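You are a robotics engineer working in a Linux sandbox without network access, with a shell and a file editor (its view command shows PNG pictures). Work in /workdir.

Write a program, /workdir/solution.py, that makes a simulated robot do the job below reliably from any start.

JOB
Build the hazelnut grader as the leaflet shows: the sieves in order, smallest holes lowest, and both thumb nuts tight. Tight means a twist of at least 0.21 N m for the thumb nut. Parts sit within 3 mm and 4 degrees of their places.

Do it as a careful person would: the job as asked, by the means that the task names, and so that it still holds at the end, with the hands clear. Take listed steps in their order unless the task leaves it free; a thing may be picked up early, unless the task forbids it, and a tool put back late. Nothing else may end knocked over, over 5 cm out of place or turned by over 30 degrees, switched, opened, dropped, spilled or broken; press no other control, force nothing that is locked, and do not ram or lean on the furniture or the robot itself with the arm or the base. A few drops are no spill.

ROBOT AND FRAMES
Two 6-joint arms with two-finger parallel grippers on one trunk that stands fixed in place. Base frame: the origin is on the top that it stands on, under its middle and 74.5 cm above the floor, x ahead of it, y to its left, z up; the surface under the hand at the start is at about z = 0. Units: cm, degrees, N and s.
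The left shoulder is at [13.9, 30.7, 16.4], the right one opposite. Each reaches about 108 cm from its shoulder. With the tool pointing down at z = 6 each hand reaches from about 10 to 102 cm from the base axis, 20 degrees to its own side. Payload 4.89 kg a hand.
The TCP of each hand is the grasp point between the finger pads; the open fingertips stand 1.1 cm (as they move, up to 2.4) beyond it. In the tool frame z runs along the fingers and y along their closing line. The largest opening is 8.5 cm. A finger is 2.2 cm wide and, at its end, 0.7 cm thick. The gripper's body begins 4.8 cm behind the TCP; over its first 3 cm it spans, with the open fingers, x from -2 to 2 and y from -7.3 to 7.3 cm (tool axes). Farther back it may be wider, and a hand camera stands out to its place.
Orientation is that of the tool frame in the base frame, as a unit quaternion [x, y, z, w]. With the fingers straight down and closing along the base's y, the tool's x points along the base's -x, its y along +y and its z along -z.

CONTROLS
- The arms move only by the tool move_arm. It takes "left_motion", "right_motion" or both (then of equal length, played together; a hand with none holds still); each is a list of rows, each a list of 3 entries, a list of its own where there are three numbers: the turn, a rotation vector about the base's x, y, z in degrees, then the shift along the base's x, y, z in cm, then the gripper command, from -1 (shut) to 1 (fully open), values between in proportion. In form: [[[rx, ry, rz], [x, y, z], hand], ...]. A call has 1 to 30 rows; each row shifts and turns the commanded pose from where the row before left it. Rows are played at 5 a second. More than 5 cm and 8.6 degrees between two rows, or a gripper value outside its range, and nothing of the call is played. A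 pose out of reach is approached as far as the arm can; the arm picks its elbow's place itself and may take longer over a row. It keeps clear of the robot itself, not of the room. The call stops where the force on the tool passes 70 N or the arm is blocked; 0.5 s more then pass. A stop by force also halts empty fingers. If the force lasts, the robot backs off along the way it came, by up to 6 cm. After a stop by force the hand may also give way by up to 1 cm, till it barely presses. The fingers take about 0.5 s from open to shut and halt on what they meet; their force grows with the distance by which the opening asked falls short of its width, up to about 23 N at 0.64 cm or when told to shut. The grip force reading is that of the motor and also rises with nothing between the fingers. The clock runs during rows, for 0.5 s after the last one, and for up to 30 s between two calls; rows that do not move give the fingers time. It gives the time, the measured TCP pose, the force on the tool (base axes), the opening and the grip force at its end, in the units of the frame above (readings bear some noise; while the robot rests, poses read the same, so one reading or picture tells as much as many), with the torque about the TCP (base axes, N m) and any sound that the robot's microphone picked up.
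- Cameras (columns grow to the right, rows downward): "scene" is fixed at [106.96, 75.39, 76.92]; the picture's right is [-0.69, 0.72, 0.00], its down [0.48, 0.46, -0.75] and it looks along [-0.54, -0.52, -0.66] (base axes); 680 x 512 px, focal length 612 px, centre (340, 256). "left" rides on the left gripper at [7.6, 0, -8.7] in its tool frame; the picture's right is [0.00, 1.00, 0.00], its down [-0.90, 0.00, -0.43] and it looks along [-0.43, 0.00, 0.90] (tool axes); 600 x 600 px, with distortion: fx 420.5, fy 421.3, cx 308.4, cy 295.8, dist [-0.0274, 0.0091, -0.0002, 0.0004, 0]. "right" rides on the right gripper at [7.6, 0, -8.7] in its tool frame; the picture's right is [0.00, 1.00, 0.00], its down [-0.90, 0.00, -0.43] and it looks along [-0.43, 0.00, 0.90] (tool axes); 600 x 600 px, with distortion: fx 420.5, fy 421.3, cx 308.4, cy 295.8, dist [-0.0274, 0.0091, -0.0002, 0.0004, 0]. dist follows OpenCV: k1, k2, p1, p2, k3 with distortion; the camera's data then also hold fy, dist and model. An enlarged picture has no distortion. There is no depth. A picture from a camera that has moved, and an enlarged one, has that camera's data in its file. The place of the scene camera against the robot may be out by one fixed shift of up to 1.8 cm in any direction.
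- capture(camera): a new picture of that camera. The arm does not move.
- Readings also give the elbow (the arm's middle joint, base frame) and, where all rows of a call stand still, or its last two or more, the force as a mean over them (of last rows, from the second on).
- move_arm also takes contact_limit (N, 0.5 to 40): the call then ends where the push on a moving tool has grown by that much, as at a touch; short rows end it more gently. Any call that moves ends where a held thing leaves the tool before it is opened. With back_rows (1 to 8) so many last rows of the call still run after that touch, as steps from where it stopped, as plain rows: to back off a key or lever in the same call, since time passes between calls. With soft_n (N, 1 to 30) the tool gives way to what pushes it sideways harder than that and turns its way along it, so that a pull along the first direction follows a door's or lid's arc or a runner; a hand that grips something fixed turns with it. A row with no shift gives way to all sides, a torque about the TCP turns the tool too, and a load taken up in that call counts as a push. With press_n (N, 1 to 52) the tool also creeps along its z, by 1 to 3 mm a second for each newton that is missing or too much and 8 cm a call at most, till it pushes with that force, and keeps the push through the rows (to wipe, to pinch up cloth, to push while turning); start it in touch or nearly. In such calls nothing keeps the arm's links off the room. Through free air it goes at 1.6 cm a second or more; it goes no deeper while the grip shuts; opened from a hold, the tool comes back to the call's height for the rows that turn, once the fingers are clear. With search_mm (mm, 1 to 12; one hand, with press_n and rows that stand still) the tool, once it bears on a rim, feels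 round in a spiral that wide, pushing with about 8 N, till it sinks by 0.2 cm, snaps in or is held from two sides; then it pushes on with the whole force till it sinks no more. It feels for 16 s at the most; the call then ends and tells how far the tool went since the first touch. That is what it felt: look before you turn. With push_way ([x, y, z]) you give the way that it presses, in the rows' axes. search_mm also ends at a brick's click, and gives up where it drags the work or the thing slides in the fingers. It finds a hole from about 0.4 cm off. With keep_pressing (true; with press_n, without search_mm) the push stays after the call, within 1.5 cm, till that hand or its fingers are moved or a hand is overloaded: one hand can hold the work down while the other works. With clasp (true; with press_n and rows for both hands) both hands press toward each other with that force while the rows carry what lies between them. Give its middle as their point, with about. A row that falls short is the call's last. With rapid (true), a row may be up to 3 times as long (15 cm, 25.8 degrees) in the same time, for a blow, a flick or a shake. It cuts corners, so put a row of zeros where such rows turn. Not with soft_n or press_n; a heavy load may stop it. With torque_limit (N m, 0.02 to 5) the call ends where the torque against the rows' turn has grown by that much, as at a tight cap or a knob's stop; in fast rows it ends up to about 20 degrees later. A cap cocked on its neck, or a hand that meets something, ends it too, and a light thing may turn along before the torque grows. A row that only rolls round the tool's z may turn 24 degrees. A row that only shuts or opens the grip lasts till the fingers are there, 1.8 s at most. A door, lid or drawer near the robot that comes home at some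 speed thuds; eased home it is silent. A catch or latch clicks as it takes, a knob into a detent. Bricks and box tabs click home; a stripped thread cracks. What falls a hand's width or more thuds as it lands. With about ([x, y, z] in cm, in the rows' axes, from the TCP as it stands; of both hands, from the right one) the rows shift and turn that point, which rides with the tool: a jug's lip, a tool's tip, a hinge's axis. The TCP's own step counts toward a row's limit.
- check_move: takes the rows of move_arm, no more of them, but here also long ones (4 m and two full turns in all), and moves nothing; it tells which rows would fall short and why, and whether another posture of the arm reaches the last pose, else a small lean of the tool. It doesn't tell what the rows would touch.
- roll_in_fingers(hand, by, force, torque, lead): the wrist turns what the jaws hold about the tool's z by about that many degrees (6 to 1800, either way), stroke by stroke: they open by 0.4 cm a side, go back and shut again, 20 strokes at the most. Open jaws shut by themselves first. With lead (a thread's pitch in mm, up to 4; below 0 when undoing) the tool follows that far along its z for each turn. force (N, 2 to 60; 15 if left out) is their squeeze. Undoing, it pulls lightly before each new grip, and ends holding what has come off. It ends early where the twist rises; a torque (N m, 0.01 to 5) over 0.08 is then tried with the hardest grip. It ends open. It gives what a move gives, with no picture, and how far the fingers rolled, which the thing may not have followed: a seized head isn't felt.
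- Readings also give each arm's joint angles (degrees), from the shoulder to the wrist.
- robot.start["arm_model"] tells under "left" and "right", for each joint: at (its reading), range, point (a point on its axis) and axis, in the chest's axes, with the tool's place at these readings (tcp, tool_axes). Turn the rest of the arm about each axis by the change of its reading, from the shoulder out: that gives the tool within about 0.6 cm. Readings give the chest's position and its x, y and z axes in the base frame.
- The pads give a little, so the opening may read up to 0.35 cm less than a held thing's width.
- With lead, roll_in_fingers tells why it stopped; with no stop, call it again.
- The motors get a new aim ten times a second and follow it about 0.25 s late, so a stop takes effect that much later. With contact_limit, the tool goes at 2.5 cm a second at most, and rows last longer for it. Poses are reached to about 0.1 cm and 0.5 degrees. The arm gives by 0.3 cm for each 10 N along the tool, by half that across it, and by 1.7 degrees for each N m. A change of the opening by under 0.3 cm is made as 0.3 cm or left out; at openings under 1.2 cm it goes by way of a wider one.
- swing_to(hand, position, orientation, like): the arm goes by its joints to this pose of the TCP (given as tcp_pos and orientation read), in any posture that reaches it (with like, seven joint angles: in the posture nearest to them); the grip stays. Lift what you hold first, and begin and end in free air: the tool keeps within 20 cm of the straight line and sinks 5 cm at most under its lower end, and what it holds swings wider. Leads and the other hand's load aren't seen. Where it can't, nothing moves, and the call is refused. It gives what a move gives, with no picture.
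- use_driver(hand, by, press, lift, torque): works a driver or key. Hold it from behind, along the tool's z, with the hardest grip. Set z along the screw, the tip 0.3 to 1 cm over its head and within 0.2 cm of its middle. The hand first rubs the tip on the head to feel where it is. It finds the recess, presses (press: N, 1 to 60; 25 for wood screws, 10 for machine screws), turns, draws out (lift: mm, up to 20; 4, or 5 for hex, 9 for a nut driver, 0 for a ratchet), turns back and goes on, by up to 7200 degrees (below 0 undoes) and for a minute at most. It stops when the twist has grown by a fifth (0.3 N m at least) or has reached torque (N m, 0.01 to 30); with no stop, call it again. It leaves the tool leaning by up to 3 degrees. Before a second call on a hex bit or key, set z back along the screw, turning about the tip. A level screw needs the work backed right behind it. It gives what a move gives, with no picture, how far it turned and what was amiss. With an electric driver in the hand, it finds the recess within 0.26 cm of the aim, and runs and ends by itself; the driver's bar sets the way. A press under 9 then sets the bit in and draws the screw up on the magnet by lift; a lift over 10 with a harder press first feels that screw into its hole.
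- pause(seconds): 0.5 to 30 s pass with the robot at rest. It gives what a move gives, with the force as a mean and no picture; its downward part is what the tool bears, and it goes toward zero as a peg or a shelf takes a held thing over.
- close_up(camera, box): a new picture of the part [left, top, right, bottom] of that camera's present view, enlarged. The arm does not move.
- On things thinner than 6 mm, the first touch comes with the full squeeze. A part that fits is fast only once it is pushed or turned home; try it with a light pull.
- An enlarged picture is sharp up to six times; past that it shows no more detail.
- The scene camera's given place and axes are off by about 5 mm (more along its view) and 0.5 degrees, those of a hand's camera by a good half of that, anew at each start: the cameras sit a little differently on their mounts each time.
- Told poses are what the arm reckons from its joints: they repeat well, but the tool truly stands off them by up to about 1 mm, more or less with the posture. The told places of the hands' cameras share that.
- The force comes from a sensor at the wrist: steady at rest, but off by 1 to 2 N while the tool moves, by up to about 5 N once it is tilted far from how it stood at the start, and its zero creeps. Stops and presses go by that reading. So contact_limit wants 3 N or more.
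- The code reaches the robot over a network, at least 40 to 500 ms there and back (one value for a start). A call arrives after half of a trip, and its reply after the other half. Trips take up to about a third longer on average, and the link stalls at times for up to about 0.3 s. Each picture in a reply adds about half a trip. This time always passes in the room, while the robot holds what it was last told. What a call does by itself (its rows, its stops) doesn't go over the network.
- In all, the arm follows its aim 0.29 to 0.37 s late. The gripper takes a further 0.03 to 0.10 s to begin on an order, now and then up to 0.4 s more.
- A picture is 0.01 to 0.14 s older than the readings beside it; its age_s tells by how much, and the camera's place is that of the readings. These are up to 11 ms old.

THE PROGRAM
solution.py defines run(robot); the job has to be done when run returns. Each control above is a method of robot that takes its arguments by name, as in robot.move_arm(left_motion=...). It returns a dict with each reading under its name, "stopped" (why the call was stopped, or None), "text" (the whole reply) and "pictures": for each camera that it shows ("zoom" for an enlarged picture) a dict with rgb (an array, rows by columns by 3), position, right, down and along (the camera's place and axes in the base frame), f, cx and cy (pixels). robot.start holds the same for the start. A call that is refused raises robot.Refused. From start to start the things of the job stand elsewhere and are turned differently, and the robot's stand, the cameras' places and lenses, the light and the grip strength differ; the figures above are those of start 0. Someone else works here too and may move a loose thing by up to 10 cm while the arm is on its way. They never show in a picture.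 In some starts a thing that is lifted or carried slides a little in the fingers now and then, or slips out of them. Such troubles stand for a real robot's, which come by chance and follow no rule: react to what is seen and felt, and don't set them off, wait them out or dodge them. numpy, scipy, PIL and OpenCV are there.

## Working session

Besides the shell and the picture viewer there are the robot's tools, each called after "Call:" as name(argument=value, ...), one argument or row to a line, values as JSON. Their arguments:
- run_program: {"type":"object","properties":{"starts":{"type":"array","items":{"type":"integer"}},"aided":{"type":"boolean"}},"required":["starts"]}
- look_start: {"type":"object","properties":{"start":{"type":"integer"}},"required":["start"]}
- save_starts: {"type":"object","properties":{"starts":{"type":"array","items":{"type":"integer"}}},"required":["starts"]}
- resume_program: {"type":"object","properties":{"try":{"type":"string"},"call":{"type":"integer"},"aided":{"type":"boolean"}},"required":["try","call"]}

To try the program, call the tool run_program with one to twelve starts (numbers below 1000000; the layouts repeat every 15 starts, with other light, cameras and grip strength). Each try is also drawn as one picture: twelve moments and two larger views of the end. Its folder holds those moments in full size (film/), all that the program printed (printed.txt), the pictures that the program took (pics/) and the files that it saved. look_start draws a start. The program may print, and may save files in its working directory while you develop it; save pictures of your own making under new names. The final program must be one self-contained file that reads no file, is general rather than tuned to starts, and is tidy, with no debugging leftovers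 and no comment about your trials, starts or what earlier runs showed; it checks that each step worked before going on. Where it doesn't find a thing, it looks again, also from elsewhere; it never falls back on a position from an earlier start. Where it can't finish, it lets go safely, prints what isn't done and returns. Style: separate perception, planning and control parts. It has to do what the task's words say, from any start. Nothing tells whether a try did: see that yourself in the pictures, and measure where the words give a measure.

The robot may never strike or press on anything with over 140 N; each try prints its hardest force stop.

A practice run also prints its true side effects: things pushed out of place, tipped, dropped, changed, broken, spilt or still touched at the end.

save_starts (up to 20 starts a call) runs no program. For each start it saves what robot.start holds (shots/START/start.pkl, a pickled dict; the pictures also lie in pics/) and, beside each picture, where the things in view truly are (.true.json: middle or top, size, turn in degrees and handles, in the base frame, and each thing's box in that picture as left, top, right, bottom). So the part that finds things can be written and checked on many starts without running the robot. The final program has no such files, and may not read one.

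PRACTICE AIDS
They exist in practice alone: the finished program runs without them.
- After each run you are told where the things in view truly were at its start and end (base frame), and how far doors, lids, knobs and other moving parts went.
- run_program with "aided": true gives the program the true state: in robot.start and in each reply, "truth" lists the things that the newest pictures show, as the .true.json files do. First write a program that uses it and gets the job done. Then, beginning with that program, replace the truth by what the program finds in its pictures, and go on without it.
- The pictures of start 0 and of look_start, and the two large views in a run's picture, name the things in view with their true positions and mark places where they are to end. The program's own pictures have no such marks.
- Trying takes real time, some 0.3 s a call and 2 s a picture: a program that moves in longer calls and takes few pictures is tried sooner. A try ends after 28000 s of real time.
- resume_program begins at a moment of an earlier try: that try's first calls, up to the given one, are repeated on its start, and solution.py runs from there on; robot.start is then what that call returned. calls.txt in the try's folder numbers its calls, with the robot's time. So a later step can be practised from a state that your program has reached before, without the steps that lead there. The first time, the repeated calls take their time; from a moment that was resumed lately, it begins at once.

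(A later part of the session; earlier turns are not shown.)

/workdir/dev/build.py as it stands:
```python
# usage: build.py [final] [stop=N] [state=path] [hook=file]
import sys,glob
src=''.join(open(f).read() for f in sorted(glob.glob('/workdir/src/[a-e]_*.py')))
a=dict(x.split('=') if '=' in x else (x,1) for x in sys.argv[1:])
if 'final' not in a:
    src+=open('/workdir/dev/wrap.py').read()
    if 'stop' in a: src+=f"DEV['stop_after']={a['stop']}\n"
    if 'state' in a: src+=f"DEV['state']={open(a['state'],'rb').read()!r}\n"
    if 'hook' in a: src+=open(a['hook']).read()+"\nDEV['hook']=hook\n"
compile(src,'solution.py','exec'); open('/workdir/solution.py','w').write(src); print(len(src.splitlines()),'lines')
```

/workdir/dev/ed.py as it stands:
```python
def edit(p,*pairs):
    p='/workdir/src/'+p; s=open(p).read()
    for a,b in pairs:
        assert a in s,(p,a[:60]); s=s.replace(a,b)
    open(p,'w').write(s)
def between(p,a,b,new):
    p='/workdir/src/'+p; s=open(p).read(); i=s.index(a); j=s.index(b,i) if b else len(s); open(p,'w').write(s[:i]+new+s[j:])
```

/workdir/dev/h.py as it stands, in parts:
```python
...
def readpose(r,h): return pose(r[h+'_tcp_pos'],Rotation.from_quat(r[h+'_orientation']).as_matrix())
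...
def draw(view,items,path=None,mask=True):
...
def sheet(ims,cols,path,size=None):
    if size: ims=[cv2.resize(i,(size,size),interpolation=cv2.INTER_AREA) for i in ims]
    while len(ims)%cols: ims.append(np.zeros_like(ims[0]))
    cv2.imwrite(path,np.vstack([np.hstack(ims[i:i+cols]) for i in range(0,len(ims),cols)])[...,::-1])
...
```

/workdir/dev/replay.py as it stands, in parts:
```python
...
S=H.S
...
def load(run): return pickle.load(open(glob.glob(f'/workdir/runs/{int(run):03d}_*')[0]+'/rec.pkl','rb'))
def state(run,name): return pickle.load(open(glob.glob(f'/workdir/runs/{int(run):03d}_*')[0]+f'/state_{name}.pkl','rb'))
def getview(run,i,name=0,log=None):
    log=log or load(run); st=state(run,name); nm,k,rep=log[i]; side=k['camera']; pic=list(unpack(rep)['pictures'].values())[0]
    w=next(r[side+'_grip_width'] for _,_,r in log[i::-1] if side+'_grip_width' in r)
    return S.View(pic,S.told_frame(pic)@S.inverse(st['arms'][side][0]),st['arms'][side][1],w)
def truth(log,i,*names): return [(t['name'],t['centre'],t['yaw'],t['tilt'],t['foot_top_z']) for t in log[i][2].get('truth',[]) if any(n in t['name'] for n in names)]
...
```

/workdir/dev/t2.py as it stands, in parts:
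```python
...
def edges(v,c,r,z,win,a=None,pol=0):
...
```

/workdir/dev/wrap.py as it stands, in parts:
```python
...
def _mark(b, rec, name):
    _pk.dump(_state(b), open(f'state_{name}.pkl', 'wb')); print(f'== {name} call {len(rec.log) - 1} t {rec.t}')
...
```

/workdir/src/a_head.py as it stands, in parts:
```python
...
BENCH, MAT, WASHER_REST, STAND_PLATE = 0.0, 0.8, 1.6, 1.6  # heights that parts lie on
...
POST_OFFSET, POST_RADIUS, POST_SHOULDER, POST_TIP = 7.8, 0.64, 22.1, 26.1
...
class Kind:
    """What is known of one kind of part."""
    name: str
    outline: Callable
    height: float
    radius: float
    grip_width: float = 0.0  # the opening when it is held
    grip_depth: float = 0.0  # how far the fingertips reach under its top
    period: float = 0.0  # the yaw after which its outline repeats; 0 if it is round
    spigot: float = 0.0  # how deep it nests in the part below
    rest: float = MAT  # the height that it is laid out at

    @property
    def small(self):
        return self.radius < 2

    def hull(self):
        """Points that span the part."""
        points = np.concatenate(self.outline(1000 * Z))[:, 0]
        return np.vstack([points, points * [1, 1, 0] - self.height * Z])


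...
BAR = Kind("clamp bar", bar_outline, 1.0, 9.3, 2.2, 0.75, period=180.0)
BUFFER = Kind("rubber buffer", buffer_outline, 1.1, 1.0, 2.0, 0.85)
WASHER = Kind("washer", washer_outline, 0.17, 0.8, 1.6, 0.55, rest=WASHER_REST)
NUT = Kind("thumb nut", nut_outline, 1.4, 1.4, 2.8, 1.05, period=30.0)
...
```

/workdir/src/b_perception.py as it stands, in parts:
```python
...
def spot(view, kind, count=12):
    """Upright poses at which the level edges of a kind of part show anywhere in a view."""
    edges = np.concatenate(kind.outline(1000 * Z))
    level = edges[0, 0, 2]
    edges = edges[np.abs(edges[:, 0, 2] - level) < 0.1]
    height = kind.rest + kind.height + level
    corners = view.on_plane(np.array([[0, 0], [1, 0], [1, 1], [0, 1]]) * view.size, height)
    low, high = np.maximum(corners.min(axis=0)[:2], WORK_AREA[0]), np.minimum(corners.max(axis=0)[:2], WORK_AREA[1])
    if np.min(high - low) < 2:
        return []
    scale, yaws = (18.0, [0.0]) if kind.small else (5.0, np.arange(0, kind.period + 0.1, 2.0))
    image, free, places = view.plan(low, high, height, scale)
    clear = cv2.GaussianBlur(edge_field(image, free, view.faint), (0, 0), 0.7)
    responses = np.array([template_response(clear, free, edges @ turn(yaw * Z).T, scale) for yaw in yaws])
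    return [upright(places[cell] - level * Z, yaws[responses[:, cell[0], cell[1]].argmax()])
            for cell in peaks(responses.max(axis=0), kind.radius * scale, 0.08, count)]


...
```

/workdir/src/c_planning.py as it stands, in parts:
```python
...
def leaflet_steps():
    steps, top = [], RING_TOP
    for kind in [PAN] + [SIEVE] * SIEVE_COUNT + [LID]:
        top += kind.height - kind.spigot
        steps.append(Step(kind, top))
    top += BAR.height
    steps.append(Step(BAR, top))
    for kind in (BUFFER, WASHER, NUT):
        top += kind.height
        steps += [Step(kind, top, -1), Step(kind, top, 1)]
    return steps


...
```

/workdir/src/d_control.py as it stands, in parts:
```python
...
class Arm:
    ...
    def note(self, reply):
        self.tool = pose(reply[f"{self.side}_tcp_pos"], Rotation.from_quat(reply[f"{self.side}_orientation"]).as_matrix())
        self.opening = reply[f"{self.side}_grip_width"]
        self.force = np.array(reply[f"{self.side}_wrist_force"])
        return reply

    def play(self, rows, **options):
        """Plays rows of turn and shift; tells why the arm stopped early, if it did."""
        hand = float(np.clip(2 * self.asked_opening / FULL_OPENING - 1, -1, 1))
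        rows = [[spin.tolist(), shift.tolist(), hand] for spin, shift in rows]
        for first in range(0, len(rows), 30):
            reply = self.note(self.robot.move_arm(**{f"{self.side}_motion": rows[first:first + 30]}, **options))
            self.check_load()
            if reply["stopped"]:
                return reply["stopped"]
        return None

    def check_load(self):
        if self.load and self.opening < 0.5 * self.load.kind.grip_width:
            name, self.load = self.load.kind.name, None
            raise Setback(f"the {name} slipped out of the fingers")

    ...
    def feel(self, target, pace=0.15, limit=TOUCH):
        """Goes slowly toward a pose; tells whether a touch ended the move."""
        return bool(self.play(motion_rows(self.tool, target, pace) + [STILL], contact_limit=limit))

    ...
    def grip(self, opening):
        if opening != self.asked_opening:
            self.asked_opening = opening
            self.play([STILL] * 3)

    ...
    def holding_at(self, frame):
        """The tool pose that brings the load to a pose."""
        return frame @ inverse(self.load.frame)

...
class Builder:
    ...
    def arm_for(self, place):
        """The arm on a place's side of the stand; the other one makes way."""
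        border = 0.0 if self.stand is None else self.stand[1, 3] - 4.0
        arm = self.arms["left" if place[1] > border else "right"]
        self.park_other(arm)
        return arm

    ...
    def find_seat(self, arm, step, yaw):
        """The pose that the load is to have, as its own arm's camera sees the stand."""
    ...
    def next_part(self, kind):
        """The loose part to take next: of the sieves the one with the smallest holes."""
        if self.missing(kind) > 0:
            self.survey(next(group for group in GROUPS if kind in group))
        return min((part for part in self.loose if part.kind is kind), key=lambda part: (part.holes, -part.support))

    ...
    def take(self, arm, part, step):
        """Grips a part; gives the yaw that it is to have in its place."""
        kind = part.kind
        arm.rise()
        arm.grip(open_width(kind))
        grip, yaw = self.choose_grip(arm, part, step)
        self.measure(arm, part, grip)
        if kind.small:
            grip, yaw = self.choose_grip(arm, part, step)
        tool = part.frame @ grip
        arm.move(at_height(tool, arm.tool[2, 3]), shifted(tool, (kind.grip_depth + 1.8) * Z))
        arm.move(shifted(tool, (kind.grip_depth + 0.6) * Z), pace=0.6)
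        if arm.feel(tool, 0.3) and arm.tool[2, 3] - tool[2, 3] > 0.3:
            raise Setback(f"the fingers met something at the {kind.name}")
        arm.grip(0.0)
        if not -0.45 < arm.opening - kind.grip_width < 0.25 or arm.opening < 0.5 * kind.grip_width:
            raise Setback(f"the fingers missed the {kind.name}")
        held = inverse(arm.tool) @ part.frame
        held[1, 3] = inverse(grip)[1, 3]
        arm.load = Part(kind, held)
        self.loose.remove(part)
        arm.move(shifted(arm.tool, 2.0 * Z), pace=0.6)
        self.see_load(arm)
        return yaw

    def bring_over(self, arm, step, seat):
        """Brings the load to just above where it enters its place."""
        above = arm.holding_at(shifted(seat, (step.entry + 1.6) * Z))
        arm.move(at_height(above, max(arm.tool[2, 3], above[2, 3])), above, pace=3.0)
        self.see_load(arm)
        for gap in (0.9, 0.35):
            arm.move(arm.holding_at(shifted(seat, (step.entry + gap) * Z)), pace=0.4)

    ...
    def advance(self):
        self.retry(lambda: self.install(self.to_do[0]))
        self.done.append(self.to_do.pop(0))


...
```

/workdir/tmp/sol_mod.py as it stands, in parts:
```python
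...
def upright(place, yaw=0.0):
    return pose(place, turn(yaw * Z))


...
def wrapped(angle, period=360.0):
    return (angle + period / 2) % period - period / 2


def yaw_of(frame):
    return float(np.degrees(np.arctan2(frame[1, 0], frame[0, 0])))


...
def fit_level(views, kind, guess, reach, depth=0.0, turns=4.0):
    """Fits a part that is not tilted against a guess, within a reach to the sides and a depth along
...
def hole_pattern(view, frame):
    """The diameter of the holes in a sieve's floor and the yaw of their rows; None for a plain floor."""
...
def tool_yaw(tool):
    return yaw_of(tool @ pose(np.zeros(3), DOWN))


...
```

View /workdir/start0/pics/000_scene.png

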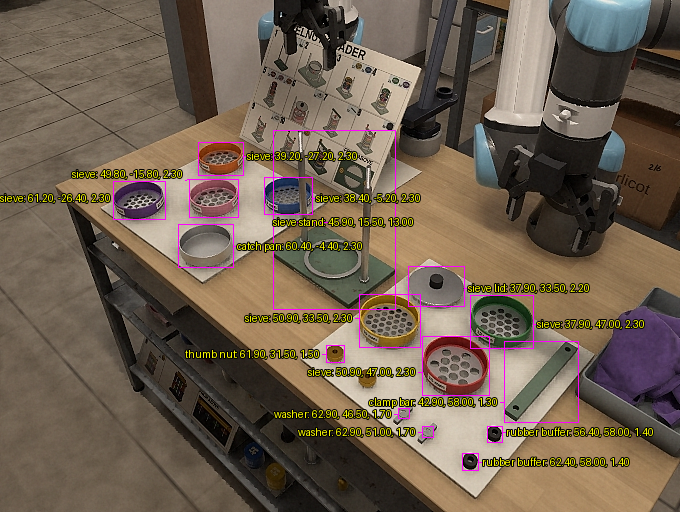

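```bash
cd /workdir; cut -c1-170 runs/008_start1/printed.txt | head -70; cat > dev/u1.py <<'E'
from replay import *
log=load(8)
print(log[0][2]['truth'][0])
seen={}
for i,(n,k,r) in enumerate(log):
    for t in r.get('truth',[]):
        if t['name'] in('sieve','catch pan'):
            key=t.get('id') or t.get('colour') or str(t.get('size'))
for t in log[0][2]['truth']: print(t['name'],t['centre'],t['yaw'])
for k in range(0,9):
    st=state(8,k); print(k,[(p[0][:3],p[1][:2,3].round(1).tolist(),round(S.yaw_of(p[1]),1),round(p[3],2)) for p in st['loose'] if p[0]=='sieve'][:7], round(S.yaw_of(st['stand']),1))
print(truth(log,308,'sieve','pan'))
E
python dev/u1.py 2>&1 | cut -c1-420
```

```text
== 0 call 29 t 61.3
   down [0.04 0.02 0.05] 0.0 [0.2 0.1 0.5]
   placed [-0.02 -0.05  0.04] 0.3 0.68
== 1 call 63 t 140.3
   stop 73 move_arm stopped in row 6 (right hand): the held thing left the tool; the commanded pose is now the measured one
Setback: the sieve slipped out of the fingers.
Setback: the fingers missed the sieve.
   down [0.02 0.02 0.04] 0.3 [ 0.1 -0.1  0.8]
   placed [-0.03 -0.08  0.07] 0.2 0.96
== 2 call 132 t 295.3
   down [-0.01 -0.04  0.1 ] 0.0 [-0.2  1.1  0.9]
   placed [-0.05 -0.05  0.07] 0.1 0.95
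== 3 call 153 t 339.4
   down [0.02 0.05 0.07] 0.2 [-0.3  0.1  1. ]
   placed [-0.02 -0.04  0.07] 0.2 0.98
== 4 call 173 t 382.8
   down [ 0.02 -0.01  0.04] 0.1 [-0.1  0.5  0. ]
   placed [-0.05 -0.    0.07] 0.1 0.94
== 5 call 193 t 424.4
   down [ 0.01 -0.04  0.11] 0.0 [-0.8  0.1  0.7]
   placed [-0.07 -0.11  0.05] 0.1 0.91
== 6 call 214 t 468.6
   down [-0.09  0.05  0.07] 0.1 [-0.4  0.5  1.2]
   placed [-0.13 -0.02  0.06] 0.1 0.89
== 7 call 234 t 508.3
   down [-0.02 -0.06  0.1 ] 0.1 [0.3 0.4 0.4]
   placed [-0.04 -0.04  0.05] 0.2 0.92
== 8 call 254 t 548.9
   down [-0.02  0.07 -0.22] 0.3 [0.5 0.4 0.8]
   placed [-0.02  0.11 -0.38] 0.2 0.97
== 9 call 275 t 588.8
   down [ 0.05 -0.08 -0.01] 2.2 [-0.1  0.9  0.7]
   placed [-0.   -0.01 -0.2 ] 0.6 0.85
== 10 call 308 t 651.1
solution.py:537: RuntimeWarning: invalid value encountered in divide
  along = edges[:, 1, :2] / np.linalg.norm(edges[:, 1, :2], axis=1, keepdims=True)
Setback: the fingers missed the rubber buffer.
Setback: not found: rubber buffer.
Setback: not found: rubber buffer.
Setback: not found: rubber buffer.
Setback: the fingers missed the rubber buffer.
Setback: not found: rubber buffer.
e "solution.py", line 1279, in run
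    b.advance(); _mark(b, rec, len(b.done))
    ~~~~~~~~~^^
  File "solution.py", line 1227, in advance
    self.retry(lambda: self.install(self.to_do[0]))
    ~~~~~~~~~~^^^^^^^^^^^^^^^^^^^^^^^^^^^^^^^^^^^^^
  File "solution.py", line 1209, in retry
    return action()
  File "solution.py", line 1227, in <lambda>
    self.retry(lambda: self.install(self.to_do[0]))
                       ~~~~~~~~~~~~^^^^^^^^^^^^^^^
  File "solution.py", line 1201, in install
    part = self.next_part(step.kind)
  File "solution.py", line 1137, in next_part
    self.survey(next(group for group in GROUPS if kind in group))
    ~~~~~~~~~~~^^^^^^^^^^^^^^^^^^^^^^^^^^^^^^^^^^^^^^^^^^^^^^^^^^
  File "solution.py", line 1013, in survey
    raise Setback("not found: " + ", ".join(kind.name for kind in kinds if self.missing(kind) > 0))
<run_path>.Setback: not found: rubber buffer

== x call 639 t 947.7
{'name': 'sieve stand', 'centre': [47.5, 15.4, 13.0], 'size': [20.0, 12.8, 26.1], 'yaw': 87.0, 'tilt': 0, 'foot_top_z': [0.0, 26.1]}
sieve stand [47.5, 15.4, 13.0] 87.0
catch pan [60.5, -4.2, 2.3] 89.0
sieve [38.5, -3.7, 2.3] 89.0
sieve [50.9, 33.5, 2.3] 90.0
sieve [59.9, -26.2, 2.3] 89.0
sieve [37.9, 47.0, 2.3] 90.0
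sieve [37.9, -25.7, 2.3] 89.0
sieve [49.2, -15.0, 2.3] 89.0
sieve [50.9, 47.0, 2.3] 90.0
sieve lid [37.9, 33.5, 2.2] 90.0
clamp bar [42.9, 58.0, 1.3] -180.0
rubber buffer [56.4, 58.0, 1.4] 90.0
washer [62.9, 46.5, 1.7] 90.0
rubber buffer [62.4, 58.0, 1.4] 90.0
washer [62.9, 51.0, 1.7] 90.0
thumb nut [61.9, 31.5, 1.5] 90.0
0 [] 86.6
1 [('sie', [37.9, 47.0], -30.0, 1.17), ('sie', [50.9, 33.5], -30.0, 0.97), ('sie', [50.9, 47.0], -29.9, 1.45), ('sie', [38.0, -25.7], 28.4, 1.25), ('sie', [38.5, -3.7], 28.7, 0.87), ('sie', [49.2, -15.0], 28.6, 1.35), ('sie', [60.0, -26.2], 28.5, 1.05)] 87.2
2 [('sie', [37.9, 47.0], 30.0, 1.17), ('sie', [50.9, 33.5], -30.0, 0.97), ('sie', [50.9, 47.0], -29.9, 1.45), ('sie', [37.9, -25.7], 28.4, 1.25), ('sie', [49.2, -14.9], 28.6, 1.35), ('sie', [59.9, -26.2], 28.5, 1.05)] 87.2
3 [('sie', [37.9, 47.0], 30.0, 1.17), ('sie', [50.9, 47.0], -29.9, 1.45), ('sie', [37.9, -25.7], 28.4, 1.25), ('sie', [49.2, -14.9], 28.6, 1.35), ('sie', [59.9, -26.2], 28.5, 1.05)] 87.2
4 [('sie', [37.9, 47.0], 30.0, 1.17), ('sie', [50.9, 47.0], -29.9, 1.45), ('sie', [37.9, -25.7], 28.4, 1.25), ('sie', [49.2, -14.9], 28.6, 1.35)] 87.2
5 [('sie', [50.9, 47.0], -29.9, 1.45), ('sie', [37.9, -25.7], 28.4, 1.25), ('sie', [49.2, -14.9], 28.6, 1.35)] 87.3
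6 [('sie', [50.9, 47.0], -29.9, 1.45), ('sie', [49.2, -14.9], 28.6, 1.35)] 87.2
7 [('sie', [50.9, 47.0], -29.9, 1.45)] 87.2
8 [] 87.4
[('sieve stand', [47.5, 15.4, 13.0], 87.0, 0, [0.0, 26.1]), ('catch pan', [47.5, 15.4, 3.1], 160.0, 0, [1.6, 4.5]), ('sieve', [47.4, 15.4, 5.3], 87.0, 0, [3.8, 6.7]), ('sieve', [47.5, 15.4, 7.5], 87.0, 0, [6.0, 8.9]), ('sieve', [47.5, 15.4, 9.7], 87.0, 0, [8.2, 11.1]), ('sieve', [47.5, 15.4, 11.9], 87.0, 0, [10.4, 13.3]), ('sieve', [47.4, 15.3, 14.1], 95.0, 0, [12.6, 15.5]), ('sieve', [47.4, 15.4, 16.3], 82.0, 0, [14
```

```bash
cd /workdir; cat > dev/u2.py <<'E'
from replay import *
log=load(8)
def tr(i,p): 
    ts=[t for t in log[i][2].get('truth',[]) if t['name']=='sieve']
    return ts
for a,b,idx in((194,214,None),(215,234,None),(235,254,None)):
    for i in range(a,b+1):
        nm,k,r=log[i]
        if nm!='move_arm': continue
        side='left' if 'left_motion' in k else 'right'; T=H.readpose(r,side)
        ts=tr(i,0); t=min(ts,key=lambda t:np.linalg.norm(np.array(t['centre'])-T[:3,3]+[0,0,2.4]))
        print(i,side[0],T[:3,3].round(2),'%.1f'%S.tool_yaw(T),r[side+'_grip_width'],t['centre'],t['yaw'],t['tilt'])
E
python dev/u2.py | cut -c1-120
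```

```text
194 l [42.08 55.93 38.03] 0.0 2.21 [50.9, 47.0, 2.3] 90.0 0
195 r [ 42.65 -25.87  13.75] 88.2 2.21 [37.9, -25.7, 2.3] 89.0 0
197 r [ 42.79 -25.77   7.83] 88.2 2.21 [37.9, -25.7, 2.3] 89.0 0
198 r [ 42.74 -25.81   6.65] 88.2 2.21 [37.9, -25.7, 2.3] 89.0 0
199 r [ 42.75 -25.84   4.75] 88.2 2.21 [37.9, -25.7, 2.3] 89.0 0
200 r [ 42.75 -25.84   4.76] 88.2 0.4 [37.9, -25.7, 2.3] 89.0 0
201 r [ 42.74 -25.85   6.71] 88.2 0.4 [37.9, -25.7, 4.2] 89.0 0
203 r [47.72 20.37 32.94] 87.3 0.4 [43.0, 20.6, 30.4] 91.0 0
204 r [47.72 20.37 32.94] 87.3 0.4 [43.0, 20.6, 30.4] 91.0 0
206 r [52.29 15.13 18.89] 87.2 0.32 [47.5, 15.4, 16.3] 95.0 1
208 r [52.24 15.18 18.24] 87.2 0.32 [47.4, 15.4, 15.6] 95.0 0
209 r [52.26 15.08 17.62] 87.2 0.32 [47.5, 15.3, 15.0] 95.0 0
210 r [52.27 15.1  16.71] 87.2 0.32 [47.5, 15.3, 14.1] 95.0 0
212 r [52.27 15.1  16.7 ] 87.2 2.21 [47.5, 15.3, 14.1] 95.0 0
213 r [52.24 15.08 25.67] 87.2 2.21 [47.5, 15.3, 14.1] 95.0 0
215 r [52.24 15.08 33.  ] 87.2 2.21 [47.5, 15.3, 14.1] 95.0 0
216 r [ 44.41 -14.76  13.76] 88.3 2.21 [49.2, -15.0, 2.3] 89.0 0
218 r [ 44.46 -14.87   7.95] 88.3 2.21 [49.2, -15.0, 2.3] 89.0 0
219 r [ 44.47 -14.88   6.73] 88.3 2.21 [49.2, -15.0, 2.3] 89.0 0
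220 r [ 44.37 -14.86   4.64] 88.3 2.21 [49.2, -15.0, 2.3] 89.0 0
221 r [ 44.37 -14.86   4.64] 88.3 0.4 [49.1, -15.1, 2.3] 87.0 0
222 r [ 44.3  -14.89   6.63] 88.3 0.4 [49.1, -15.1, 4.2] 87.0 0
224 r [47.79 20.4  33.01] 86.9 0.35 [52.6, 20.2, 30.5] 82.0 0
226 r [42.65 15.56 21.  ] 86.9 0.35 [47.4, 15.3, 18.5] 82.0 0
228 r [42.57 15.6  20.25] 86.9 0.35 [47.4, 15.3, 17.8] 82.0 0
229 r [42.68 15.62 19.76] 86.9 0.35 [47.5, 15.4, 17.3] 82.0 0
230 r [42.53 15.63 18.76] 86.9 0.35 [47.4, 15.3, 16.3] 82.0 0
232 r [42.53 15.63 18.76] 86.9 2.21 [47.4, 15.4, 16.3] 82.0 0
233 r [42.53 15.61 27.72] 86.9 2.21 [47.4, 15.4, 16.3] 82.0 0
235 r [ 41.99 -30.06  37.99] -0.1 2.21 [47.4, 15.4, 16.3] 82.0 0
236 l [54.52 43.96 13.75] 50.2 2.21 [50.9, 47.0, 2.3] 90.0 0
238 l [54.59 43.88  7.82] 50.2 2.21 [50.9, 47.0, 2.3] 90.0 0
239 l [54.61 43.89  6.76] 50.2 2.21 [50.9, 47.0, 2.3] 90.0 0
240 l [54.51 43.89  4.68] 50.2 2.21 [50.9, 47.0, 2.3] 90.0 0
241 l [54.51 43.89  4.69] 50.1 0.4 [50.8, 47.0, 2.3] 91.0 0
242 l [54.52 43.9   6.75] 50.2 0.35 [50.8, 47.0, 4.3] 91.0 0
244 l [50.87 19.02 33.  ] 47.0 0.4 [47.4, 22.3, 30.5] 88.0 0
246 l [50.95 12.17 23.15] 47.0 0.4 [47.5, 15.4, 20.7] 88.0 0
248 l [50.94 12.19 22.46] 47.0 0.4 [47.5, 15.4, 20.0] 88.0 0
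249 l [50.9  12.1  21.92] 47.0 0.4 [47.4, 15.4, 19.4] 88.0 0
250 l [50.9  12.09 20.94] 47.0 0.35 [47.4, 15.4, 18.5] 88.0 0
252 l [50.9  12.09 20.94] 47.0 2.21 [47.4, 15.4, 18.5] 88.0 0
253 l [50.9  12.1  29.94] 47.0 2.21 [47.4, 15.4, 18.5] 88.0 0
```

```bash
cd /workdir; cat > dev/u3.py <<'E'
from replay import *
log=load(8)
ims=[]
for i in range(120,255):
    nm,k,r=log[i]
    if nm!='close_up': continue
    v=getview(8,i,log=log)
    if log[i-1][0]!='move_arm' or log[i-1][2][k['camera']+'_grip_width']>.6: continue
    t=min([t for t in log[i][2]['truth'] if t['name']=='sieve'],key=lambda t:np.linalg.norm(np.array(t['centre'])-v.tool[:3,3]+[0,0,2.4]))
    g=S.upright(np.array(t['centre'])+[0,0,1.45])
    f=S.fit_level([v],S.SIEVE,g,.4,.4); t0=time.time(); p=S.hole_pattern(v,f.frame)
    print(i,round(f.support,2),p and (round(p[0],2),round(S.wrapped(p[1]-t['yaw'],60),1)),t['yaw'],'%.1fs'%(time.time()-t0))
    if i in(202,207,227,247): ims.append(H.draw(v,[(S.sieve_outline,f.frame)]))
H.sheet(ims,4,'/workdir/tmp/m.png',420)
E
python dev/u3.py | cut -c1-120
```

```text
121 0.76 (0.88, 0.3) 91.0 1.0s
125 0.78 (0.87, 0.0) 87.0 0.9s
129 0.78 (0.87, 0.0) 87.0 0.9s
142 0.8 (0.98, 0.3) 90.0 0.9s
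146 0.78 (0.95, 0.5) 87.0 0.9s
150 0.78 (0.97, 0.7) 87.0 1.0s
162 0.79 (1.07, -0.6) 88.0 0.9s
166 0.69 (1.07, 0.0) 86.0 0.9s
170 0.8 (1.07, -0.0) 87.0 0.9s
182 0.79 (1.17, -0.0) 90.0 0.9s
186 0.74 (1.17, -0.3) 87.0 0.9s
190 0.79 (1.17, 0.1) 87.0 1.0s
202 0.81 (1.27, 0.3) 89.0 0.9s
207 0.71 (1.27, -0.4) 95.0 0.8s
211 0.78 (1.27, -0.4) 95.0 0.9s
223 0.8 (1.37, 0.4) 87.0 0.9s
227 0.8 (1.37, -0.4) 82.0 0.9s
231 0.78 (1.37, -0.2) 82.0 1.0s
243 0.79 (1.47, 0.3) 91.0 0.9s
247 0.72 (1.47, 0.2) 88.0 0.9s
251 0.77 (1.45, 0.1) 88.0 0.9s
```

View /workdir/tmp/m.png

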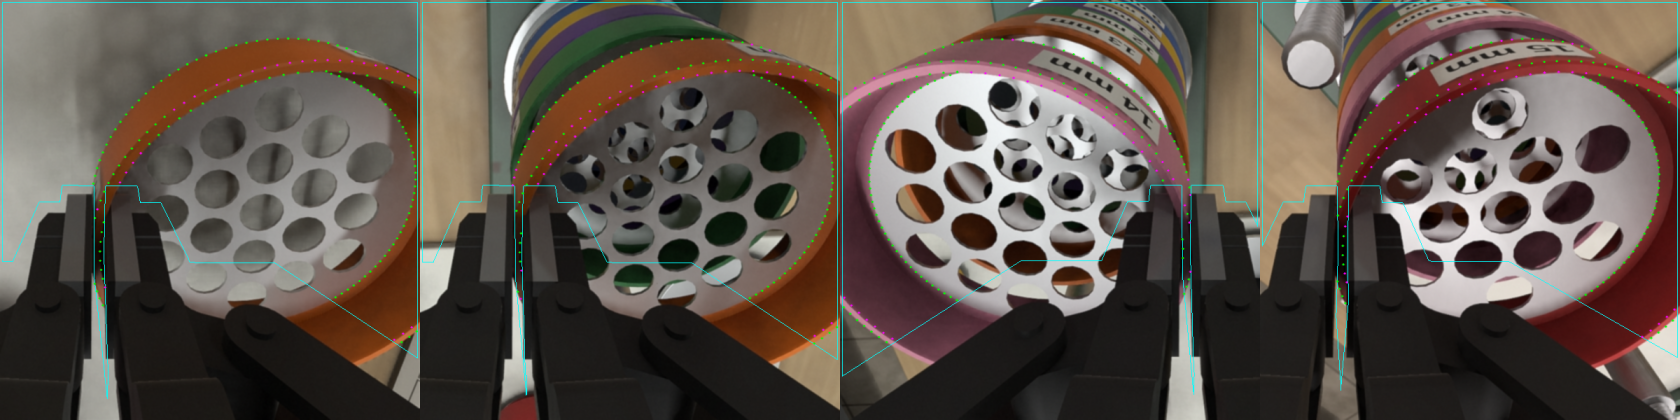

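```bash
cd /workdir/dev; cat > p1.py <<'E'
from ed import *
edit('a_head.py',
('''    rest: float = MAT  # the height that it is laid out at
''','''    rest: float = MAT  # the height that it is laid out at
    grip_to: float = 0.0  # the opening that is asked for; rubber must stay round
'''),
('''BUFFER = Kind("rubber buffer", buffer_outline, 1.1, 1.0, 2.0, 0.85)''','''BUFFER = Kind("rubber buffer", buffer_outline, 1.1, 1.0, 2.0, 0.85, grip_to=1.86)'''))
edit('b_perception.py',
('''    edges = edges[np.abs(edges[:, 0, 2] - level) < 0.1]
''','''    edges = edges[(np.abs(edges[:, 0, 2] - level) < 0.1) & (edges[:, 1, 2] == 0)]
'''))
edit('c_planning.py',
('''    top += BAR.height
''','''    top = POST_SHOULDER + BAR.height
'''))
edit('d_control.py',
('''            self.check_load()
            if reply''','''            self.check_load(reply["stopped"] or "")
            if reply'''),
('''    def check_load(self):
        if self.load and self.opening < 0.5 * self.load.kind.grip_width:''','''    def check_load(self, stopped):
        if self.load and ("left the tool" in stopped or self.opening < 0.5 * self.load.kind.grip_width):'''),
('''        arm.grip(0.0)
''','''        arm.grip(kind.grip_to)
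'''))
E
python p1.py; cat > k1.py <<'E'
def hook(b, rec):
    def tr(*n):
        t = rec.capture(camera='left').get('truth', [])
        return [(x['name'][:6], x['centre'], x['yaw'], x['tilt']) for x in t if any(k in x['name'] for k in n) and (x['centre'][2] > 10)]
    while len(b.done) < 14:
        b.advance(); _mark(b, rec, len(b.done))
    step = b.to_do[0]; part = b.next_part(NUT); arm = b.arm_for(part.frame[:3, 3])
    yaw = b.take(arm, part, step)
    seat = b.find_seat(arm, step, yaw); print('seat', seat[:3, 3], yaw); b.bring_over(arm, step, seat)
    _mark(b, rec, 'over')
    print(arm.feel(arm.holding_at(seat)), arm.tool[:3, 3], arm.force, tr('nut', 'stand'))
    _mark(b, rec, 'on')
    r = rec.move_arm(left_motion=[[[0, 0, -20], [0, 0, 0], -1]] * 3, press_n=5); arm.note(r); print(r['text'][:900], tr('nut', 'stand'))
    for k in range(2):
        r = rec.roll_in_fingers(hand='left', by=360, lead=1.25, torque=0.28); arm.note(r); print(r['text'][:1100], tr('nut', 'stand'))
E
cd ..; python dev/build.py state=runs/008_start1/state_10.pkl hook=dev/k1.py
```

```text
1304 lines
```

Call:
resume_program(
  try="008_start1",
  call=308,
  aided=true,
)

```text
start 1: the program ran to its end; ended at 651 s after 0 calls; force stops 0; side effects: none; picture: runs/009_start1/film.png
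truly, at the start (base frame, cm): sieve stand middle [47.5, 15.4, 13.0], turned 87.0 degrees; catch pan middle [60.5, -4.2, 2.3], turned 89.0 degrees; sieve middle [38.5, -3.7, 2.3], turned 89.0 degrees; sieve middle [50.9, 33.5, 2.3], turned 90.0 degrees; sieve middle [59.9, -26.2, 2.3], turned 89.0 degrees; sieve middle [37.9, 47.0, 2.3], turned 90.0 degrees; sieve middle [37.9, -25.7, 2.3], turned 89.0 degrees; sieve middle [49.2, -15.0, 2.3], turned 89.0 degrees; sieve middle [50.9, 47.0, 2.3], turned 90.0 degrees; sieve lid middle [37.9, 33.5, 2.2], turned 90.0 degrees; clamp bar middle [42.9, 58.0, 1.3], turned -180.0 degrees; rubber buffer middle [56.4, 58.0, 1.4], turned 90.0 degrees; washer middle [62.9, 46.5, 1.7], turned 90.0 degrees; rubber buffer middle [62.4, 58.0, 1.4], turned 90.0 degrees; washer middle [62.9, 51.0, 1.7], turned 90.0 degrees; thumb nut middle [61.9, 31.5, 1.5], turned 90.0 degrees
truly, at the end (base frame, cm): sieve stand middle [47.5, 15.4, 13.0], turned 87.0 degrees; catch pan middle [47.5, 15.4, 3.1], turned 160.0 degrees; sieve middle [47.4, 15.4, 5.3], turned 87.0 degrees; sieve middle [47.5, 15.4, 7.5], turned 87.0 degrees; sieve middle [47.5, 15.4, 9.7], turned 87.0 degrees; sieve middle [47.5, 15.4, 11.9], turned 87.0 degrees; sieve middle [47.4, 15.3, 14.1], turned 95.0 degrees; sieve middle [47.4, 15.4, 16.3], turned 82.0 degrees; sieve middle [47.4, 15.4, 18.5], turned 88.0 degrees; sieve lid middle [47.4, 15.4, 20.6], turned 102.0 degrees; clamp bar middle [47.5, 15.3, 22.6], turned -93.0 degrees; rubber buffer middle [56.4, 58.0, 1.4], turned 90.0 degrees; washer middle [62.9, 46.5, 1.7], turned 90.0 degrees; rubber buffer middle [62.4, 58.0, 1.4], turned 90.0 degrees; washer middle [62.9, 51.0, 1.7], turned 90.0 degrees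; thumb nut middle [61.9, 31.5, 1.5], turned 90.0 degrees
Traceback (most recent call last):
  File "solution.py", line 1274, in run
    b = _restore(rec, _pk.loads(DEV['state'])); rec.log[0] = ('start', {'state': DEV['state']}, rec._strip(rec.start))
                                                                                                ~~~~~~~~~~^^^^^^^^^^^
  File "solution.py", line 1246, in _strip
    d = dict(rep); d['pictures'] = {k: {**v, 'rgb': cv2.imencode('.png', v['rgb'])[1]} for k, v in rep.get('pictures', {}).items() if k != 'scene'}
                                                    ~~~~~~~~~~~~^^^^^^^^^^^^^^^^^^
cv2.error: OpenCV(4.12.0) /io/opencv/modules/imgcodecs/src/loadsave.cpp:1612: error: (-215:Assertion failed) channels == 1 || channels == 3 || channels == 4 in function 'imencodeWithMetadata'


== x call 0 t 651.3
```

```bash
cd /workdir; sed -i "s/if k != 'scene'}/if k != 'scene' and v['rgb'].size}/" dev/wrap.py; python dev/build.py state=runs/008_start1/state_10.pkl hook=dev/k1.py; ls runs
```

```text
1304 lines
002_start1
003_start1
004_start13
005_start2
006_start5
007_start0
008_start1
009_start1
```

Call:
resume_program(
  try="008_start1",
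  call=308,
  aided=true,
)

```text
start 1: the program ran to its end; ended at 706 s after 32 calls; force stops 0; side effects: gr buffer1 is still touched; picture: runs/010_start1/film.png
truly, at the start (base frame, cm): sieve stand middle [47.5, 15.4, 13.0], turned 87.0 degrees; catch pan middle [60.5, -4.2, 2.3], turned 89.0 degrees; sieve middle [38.5, -3.7, 2.3], turned 89.0 degrees; sieve middle [50.9, 33.5, 2.3], turned 90.0 degrees; sieve middle [59.9, -26.2, 2.3], turned 89.0 degrees; sieve middle [37.9, 47.0, 2.3], turned 90.0 degrees; sieve middle [37.9, -25.7, 2.3], turned 89.0 degrees; sieve middle [49.2, -15.0, 2.3], turned 89.0 degrees; sieve middle [50.9, 47.0, 2.3], turned 90.0 degrees; sieve lid middle [37.9, 33.5, 2.2], turned 90.0 degrees; clamp bar middle [42.9, 58.0, 1.3], turned -180.0 degrees; rubber buffer middle [56.4, 58.0, 1.4], turned 90.0 degrees; washer middle [62.9, 46.5, 1.7], turned 90.0 degrees; rubber buffer middle [62.4, 58.0, 1.4], turned 90.0 degrees; washer middle [62.9, 51.0, 1.7], turned 90.0 degrees; thumb nut middle [61.9, 31.5, 1.5], turned 90.0 degrees
truly, at the end (base frame, cm): sieve stand middle [47.5, 15.4, 13.0], turned 87.0 degrees; catch pan middle [47.5, 15.4, 3.1], turned 160.0 degrees; sieve middle [47.4, 15.4, 5.3], turned 87.0 degrees; sieve middle [47.5, 15.4, 7.5], turned 87.0 degrees; sieve middle [47.5, 15.4, 9.7], turned 87.0 degrees; sieve middle [47.5, 15.4, 11.9], turned 87.0 degrees; sieve middle [47.4, 15.3, 14.1], turned 95.0 degrees; sieve middle [47.4, 15.4, 16.3], turned 82.0 degrees; sieve middle [47.4, 15.4, 18.5], turned 88.0 degrees; sieve lid middle [47.4, 15.4, 20.6], turned 102.0 degrees; clamp bar middle [47.5, 15.4, 22.6], turned -93.0 degrees; rubber buffer middle [56.4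, 58.0, 1.4], turned 90.0 degrees; washer middle [62.9, 46.5, 1.7], turned 90.0 degrees; rubber buffer middle [47.1, 7.6, 23.6], turned 87.0 degrees; washer middle [62.9, 51.0, 1.7], turned 90.0 degrees; thumb nut middle [61.9, 31.5, 1.5], turned 90.0 degrees
   stop 19 move_arm stopped in row 3 (left hand): the held thing left the tool; the commanded pose is now the measured one
Setback: the rubber buffer can't be made out in the fingers.
~^^^^^^^^
  File "solution.py", line 1293, in hook
    b.advance(); _mark(b, rec, len(b.done))
    ~~~~~~~~~^^
  File "solution.py", line 1228, in advance
    self.retry(lambda: self.install(self.to_do[0]))
    ~~~~~~~~~~^^^^^^^^^^^^^^^^^^^^^^^^^^^^^^^^^^^^^
  File "solution.py", line 1210, in retry
    return action()
  File "solution.py", line 1228, in <lambda>
    self.retry(lambda: self.install(self.to_do[0]))
                       ~~~~~~~~~~~~^^^^^^^^^^^^^^^
  File "solution.py", line 1205, in install
    self.inspect(arm, step, self.set_down(arm, step, yaw))
                            ~~~~~~~~~~~~~^^^^^^^^^^^^^^^^
  File "solution.py", line 1188, in set_down
    reached = self.see_load(arm)
  File "solution.py", line 1129, in see_load
    raise Setback(f"the {load.kind.name} can't be made out in the fingers")
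<run_path>.Setback: the rubber buffer can't be made out in the fingers

== x call 32 t 706.1
```

```bash
cd /workdir; python dev/replay.py 10 9 33 | cut -c1-190; cat > dev/u4.py <<'E'
from replay import *
log=load(10)
for i in (17,18,19,20,21,22,23,24,25,26,27,28,29,30,31,32):
    print(i,[t for t in truth(log,i,'buffer')], log[i][2].get('left_finger_force'))
ims=[]
for i,(n,k,r) in enumerate(log):
    if n=='close_up' and i>17:
        v=getview(10,i,'x',log); ims.append(H.draw(v,[]))
H.sheet(ims,len(ims),'/workdir/tmp/m.png',330)
E
python dev/u4.py | cut -c1-250
```

```text
9 close_up l [252, 272, 372, 392]
10 close_up l [187, 263, 307, 383]
11 move_ l 666.1 [43.92, 45.97, 37.97] yaw 0.1 tilt 0.3 w 3.81 F [0.5, 0.2, -0.7] T [-0.04, 0.04, 0.02] 
12 move_ l 669.9 [62.45, 53.58, 8.3] yaw 0.1 tilt 0.3 w 3.81 F [0.3, 0.2, 0.1] T [-0.05, 0.01, 0.02] 
13 close_up l [356, 242, 476, 362]
14 move_ l 672.1 [62.49, 62.52, 8.3] yaw 0.1 tilt 0.3 w 3.81 F [0.4, 0.2, -0.1] T [-0.05, 0.02, 0.02] 
15 close_up l [138, 240, 258, 360]
16 move_ l 675.5 [62.41, 57.89, 6.16] yaw 0.1 tilt 0.3 w 3.81 F [0.2, 0.8, 0.4] T [-0.13, 0.02, 0.02] 
17 move_ l 677.5 [62.48, 57.95, 4.87] yaw 0.1 tilt 0.3 w 3.81 F [0.7, 0.5, -0.2] T [-0.1, 0.08, 0.02] 
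18 move_ l 679.5 [62.41, 57.85, 3.49] yaw 0.1 tilt 0.3 w 3.81 F [1.0, 0.3, 0.6] T [-0.06, 0.11, 0.01] 
19 move_ l 681.1 [62.41, 57.85, 3.5] yaw 0.1 tilt 0.3 w 1.92 F [1.1, 0.1, 0.8] T [-0.04, 0.12, 0.02] stopped in row 3 (left hand): the held thing left the tool; 
20 move_ l 683.3 [62.39, 57.89, 5.5] yaw 0.1 tilt 0.3 w 1.95 F [0.8, 0.5, -0.9] T [-0.09, 0.1, 0.01] 
21 close_up l [241, 299, 370, 427]
22 move_ l 690.7 [46.8, 2.91, 33.03] yaw -2.7 tilt 0.3 w 1.95 F [0.3, 0.7, -0.1] T [-0.13, 0.03, 0.02] 
23 move_ l 692.5 [46.81, 2.94, 32.6] yaw -2.7 tilt 0.2 w 1.95 F [0.6, 1.1, 0.2] T [-0.18, 0.07, 0.03] 
24 close_up l [354, 234, 474, 354]
25 move_ l 694.7 [47.29, 12.07, 32.56] yaw -2.7 tilt 0.2 w 1.95 F [0.5, -0.2, -0.4] T [0.01, 0.05, 0.01] 
26 close_up l [140, 233, 260, 353]
27 move_ l 697.4 [47.08, 7.64, 30.43] yaw -2.7 tilt 0.2 w 1.95 F [0.8, 0.4, 0.4] T [-0.08, 0.09, 0.02] 
28 close_up l [239, 299, 368, 428]
29 move_ l 699.7 [47.07, 7.64, 29.66] yaw -2.7 tilt 0.2 w 1.95 F [0.6, 0.9, -0.3] T [-0.16, 0.07, 0.03] 
30 move_ l 701.5 [47.08, 7.65, 29.09] yaw -2.7 tilt 0.2 w 1.95 F [0.5, 0.3, -0.1] T [-0.05, 0.06, 0.02] 
31 move_ l 706.1 [47.16, 7.59, 26.61] yaw -2.7 tilt 0.2 w 1.79 F [-0.1, 0.2, 0.9] T [-0.06, -0.04, 0.02] stopped in row 20 (left hand): the force on the tool changed
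32 close_up l [239, 299, 368, 428]
17 [('rubber buffer', [56.4, 58.0, 1.4], 90.0, 0, [0.8, 1.9]), ('rubber buffer', [62.4, 58.0, 1.4], 90.0, 0, [0.8, 1.9])] 0.0
18 [('rubber buffer', [56.4, 58.0, 1.4], 90.0, 0, [0.8, 1.9]), ('rubber buffer', [62.4, 58.0, 1.4], 90.0, 0, [0.8, 1.9])] 0.1
19 [('rubber buffer', [56.4, 58.0, 1.4], 90.0, 0, [0.8, 1.9]), ('rubber buffer', [62.4, 57.9, 1.4], 90.0, 0, [0.8, 1.9])] 0.3
20 [('rubber buffer', [56.4, 58.0, 1.4], 90.0, 0, [0.8, 1.9]), ('rubber buffer', [62.4, 57.9, 3.3], 90.0, 0, [2.8, 3.9])] 1.4
21 [('rubber buffer', [56.4, 58.0, 1.4], 90.0, 0, [0.8, 1.9]), ('rubber buffer', [62.4, 57.9, 3.3], 90.0, 0, [2.8, 3.9])] None
22 [('rubber buffer', [56.4, 58.0, 1.4], 90.0, 0, [0.8, 1.9]), ('rubber buffer', [46.9, 2.9, 30.9], 87.0, 0, [30.3, 31.4])] 1.1
23 [('rubber buffer', [56.4, 58.0, 1.4], 90.0, 0, [0.8, 1.9]), ('rubber buffer', [46.9, 3.0, 30.5], 87.0, 0, [29.9, 31.0])] 0.6
24 [('rubber buffer', [56.4, 58.0, 1.4], 90.0, 0, [0.8, 1.9]), ('rubber buffer', [46.9, 3.0, 30.5], 87.0, 0, [29.9, 31.0])] None
25 [('rubber buffer', [56.4, 58.0, 1.4], 90.0, 0, [0.8, 1.9]), ('rubber buffer', [47.4, 12.1, 30.4], 87.0, 0, [29.9, 31.0])] 1.4
26 [('rubber buffer', [56.4, 58.0, 1.4], 90.0, 0, [0.8, 1.9]), ('rubber buffer', [47.4, 12.1, 30.4], 87.0, 0, [29.9, 31.0])] None
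27 [('rubber buffer', [56.4, 58.0, 1.4], 90.0, 0, [0.8, 1.9]), ('rubber buffer', [47.1, 7.7, 28.3], 87.0, 0, [27.7, 28.8])] 1.1
28 [('rubber buffer', [56.4, 58.0, 1.4], 90.0, 0, [0.8, 1.9]), ('rubber buffer', [47.1, 7.7, 28.3], 87.0, 0, [27.7, 28.8])] None
29 [('rubber buffer', [56.4, 58.0, 1.4], 90.0, 0, [0.8, 1.9]), ('rubber buffer', [47.2, 7.7, 27.5], 87.0, 0, [27.0, 28.1])] 1.0
30 [('rubber buffer', [56.4, 58.0, 1.4], 90.0, 0, [0.8, 1.9]), ('rubber buffer', [47.1, 7.7, 26.9], 87.0, 0, [26.4, 27.5])] 0.8
31 [('rubber buffer', [56.4, 58.0, 1.4], 90.0, 0, [0.8, 1.9]), ('rubber buffer', [47.1, 7.6, 23.6], 87.0, 1, [23.1, 24.2])] 0.1
32 [('rubber buffer', [56.4, 58.0, 1.4], 90.0, 0, [0.8, 1.9]), ('rubber buffer', [47.1, 7.6, 23.6], 87.0, 1, [23.1, 24.2])] None
```

View /workdir/tmp/m.png

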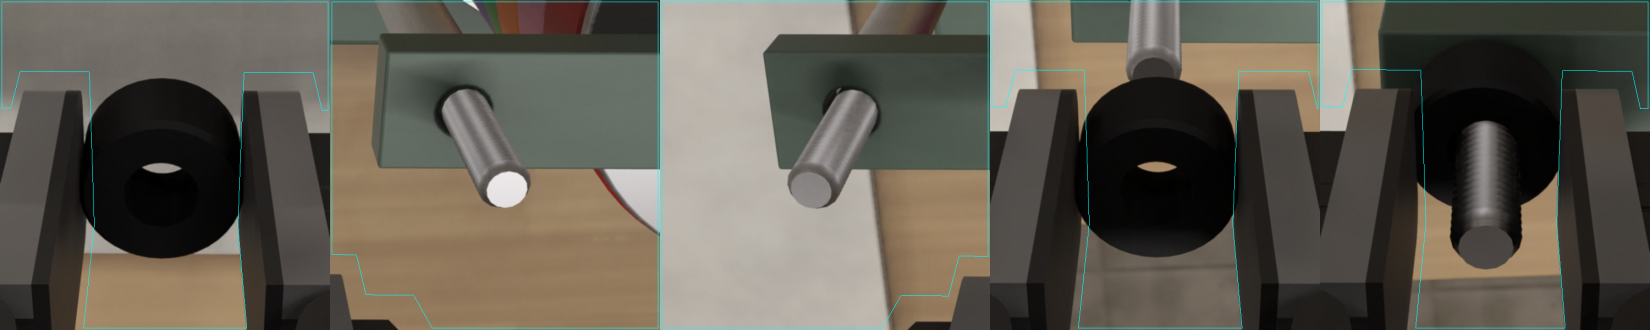

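```bash
cd /workdir/dev; cat > p1.py <<'E'
from ed import *
edit('a_head.py',('grip_to=1.86','grip_to=1.55'),
('''    def hull(self):''','''    def is_held(self, opening):
        return max(0.5 * self.grip_width, self.grip_to + 0.1, self.grip_width - 0.45) < opening < self.grip_width + 0.25

    def hull(self):'''))
edit('d_control.py',
('''self.opening < 0.5 * self.load.kind.grip_width):''','''not self.load.kind.is_held(self.opening)):'''),
('''        if not -0.45 < arm.opening - kind.grip_width < 0.25 or arm.opening < 0.5 * kind.grip_width:''','''        if not kind.is_held(arm.opening):'''))
E
python p1.py; cd ..; python dev/build.py state=runs/008_start1/state_10.pkl hook=dev/k1.py
```

```text
1307 lines
```

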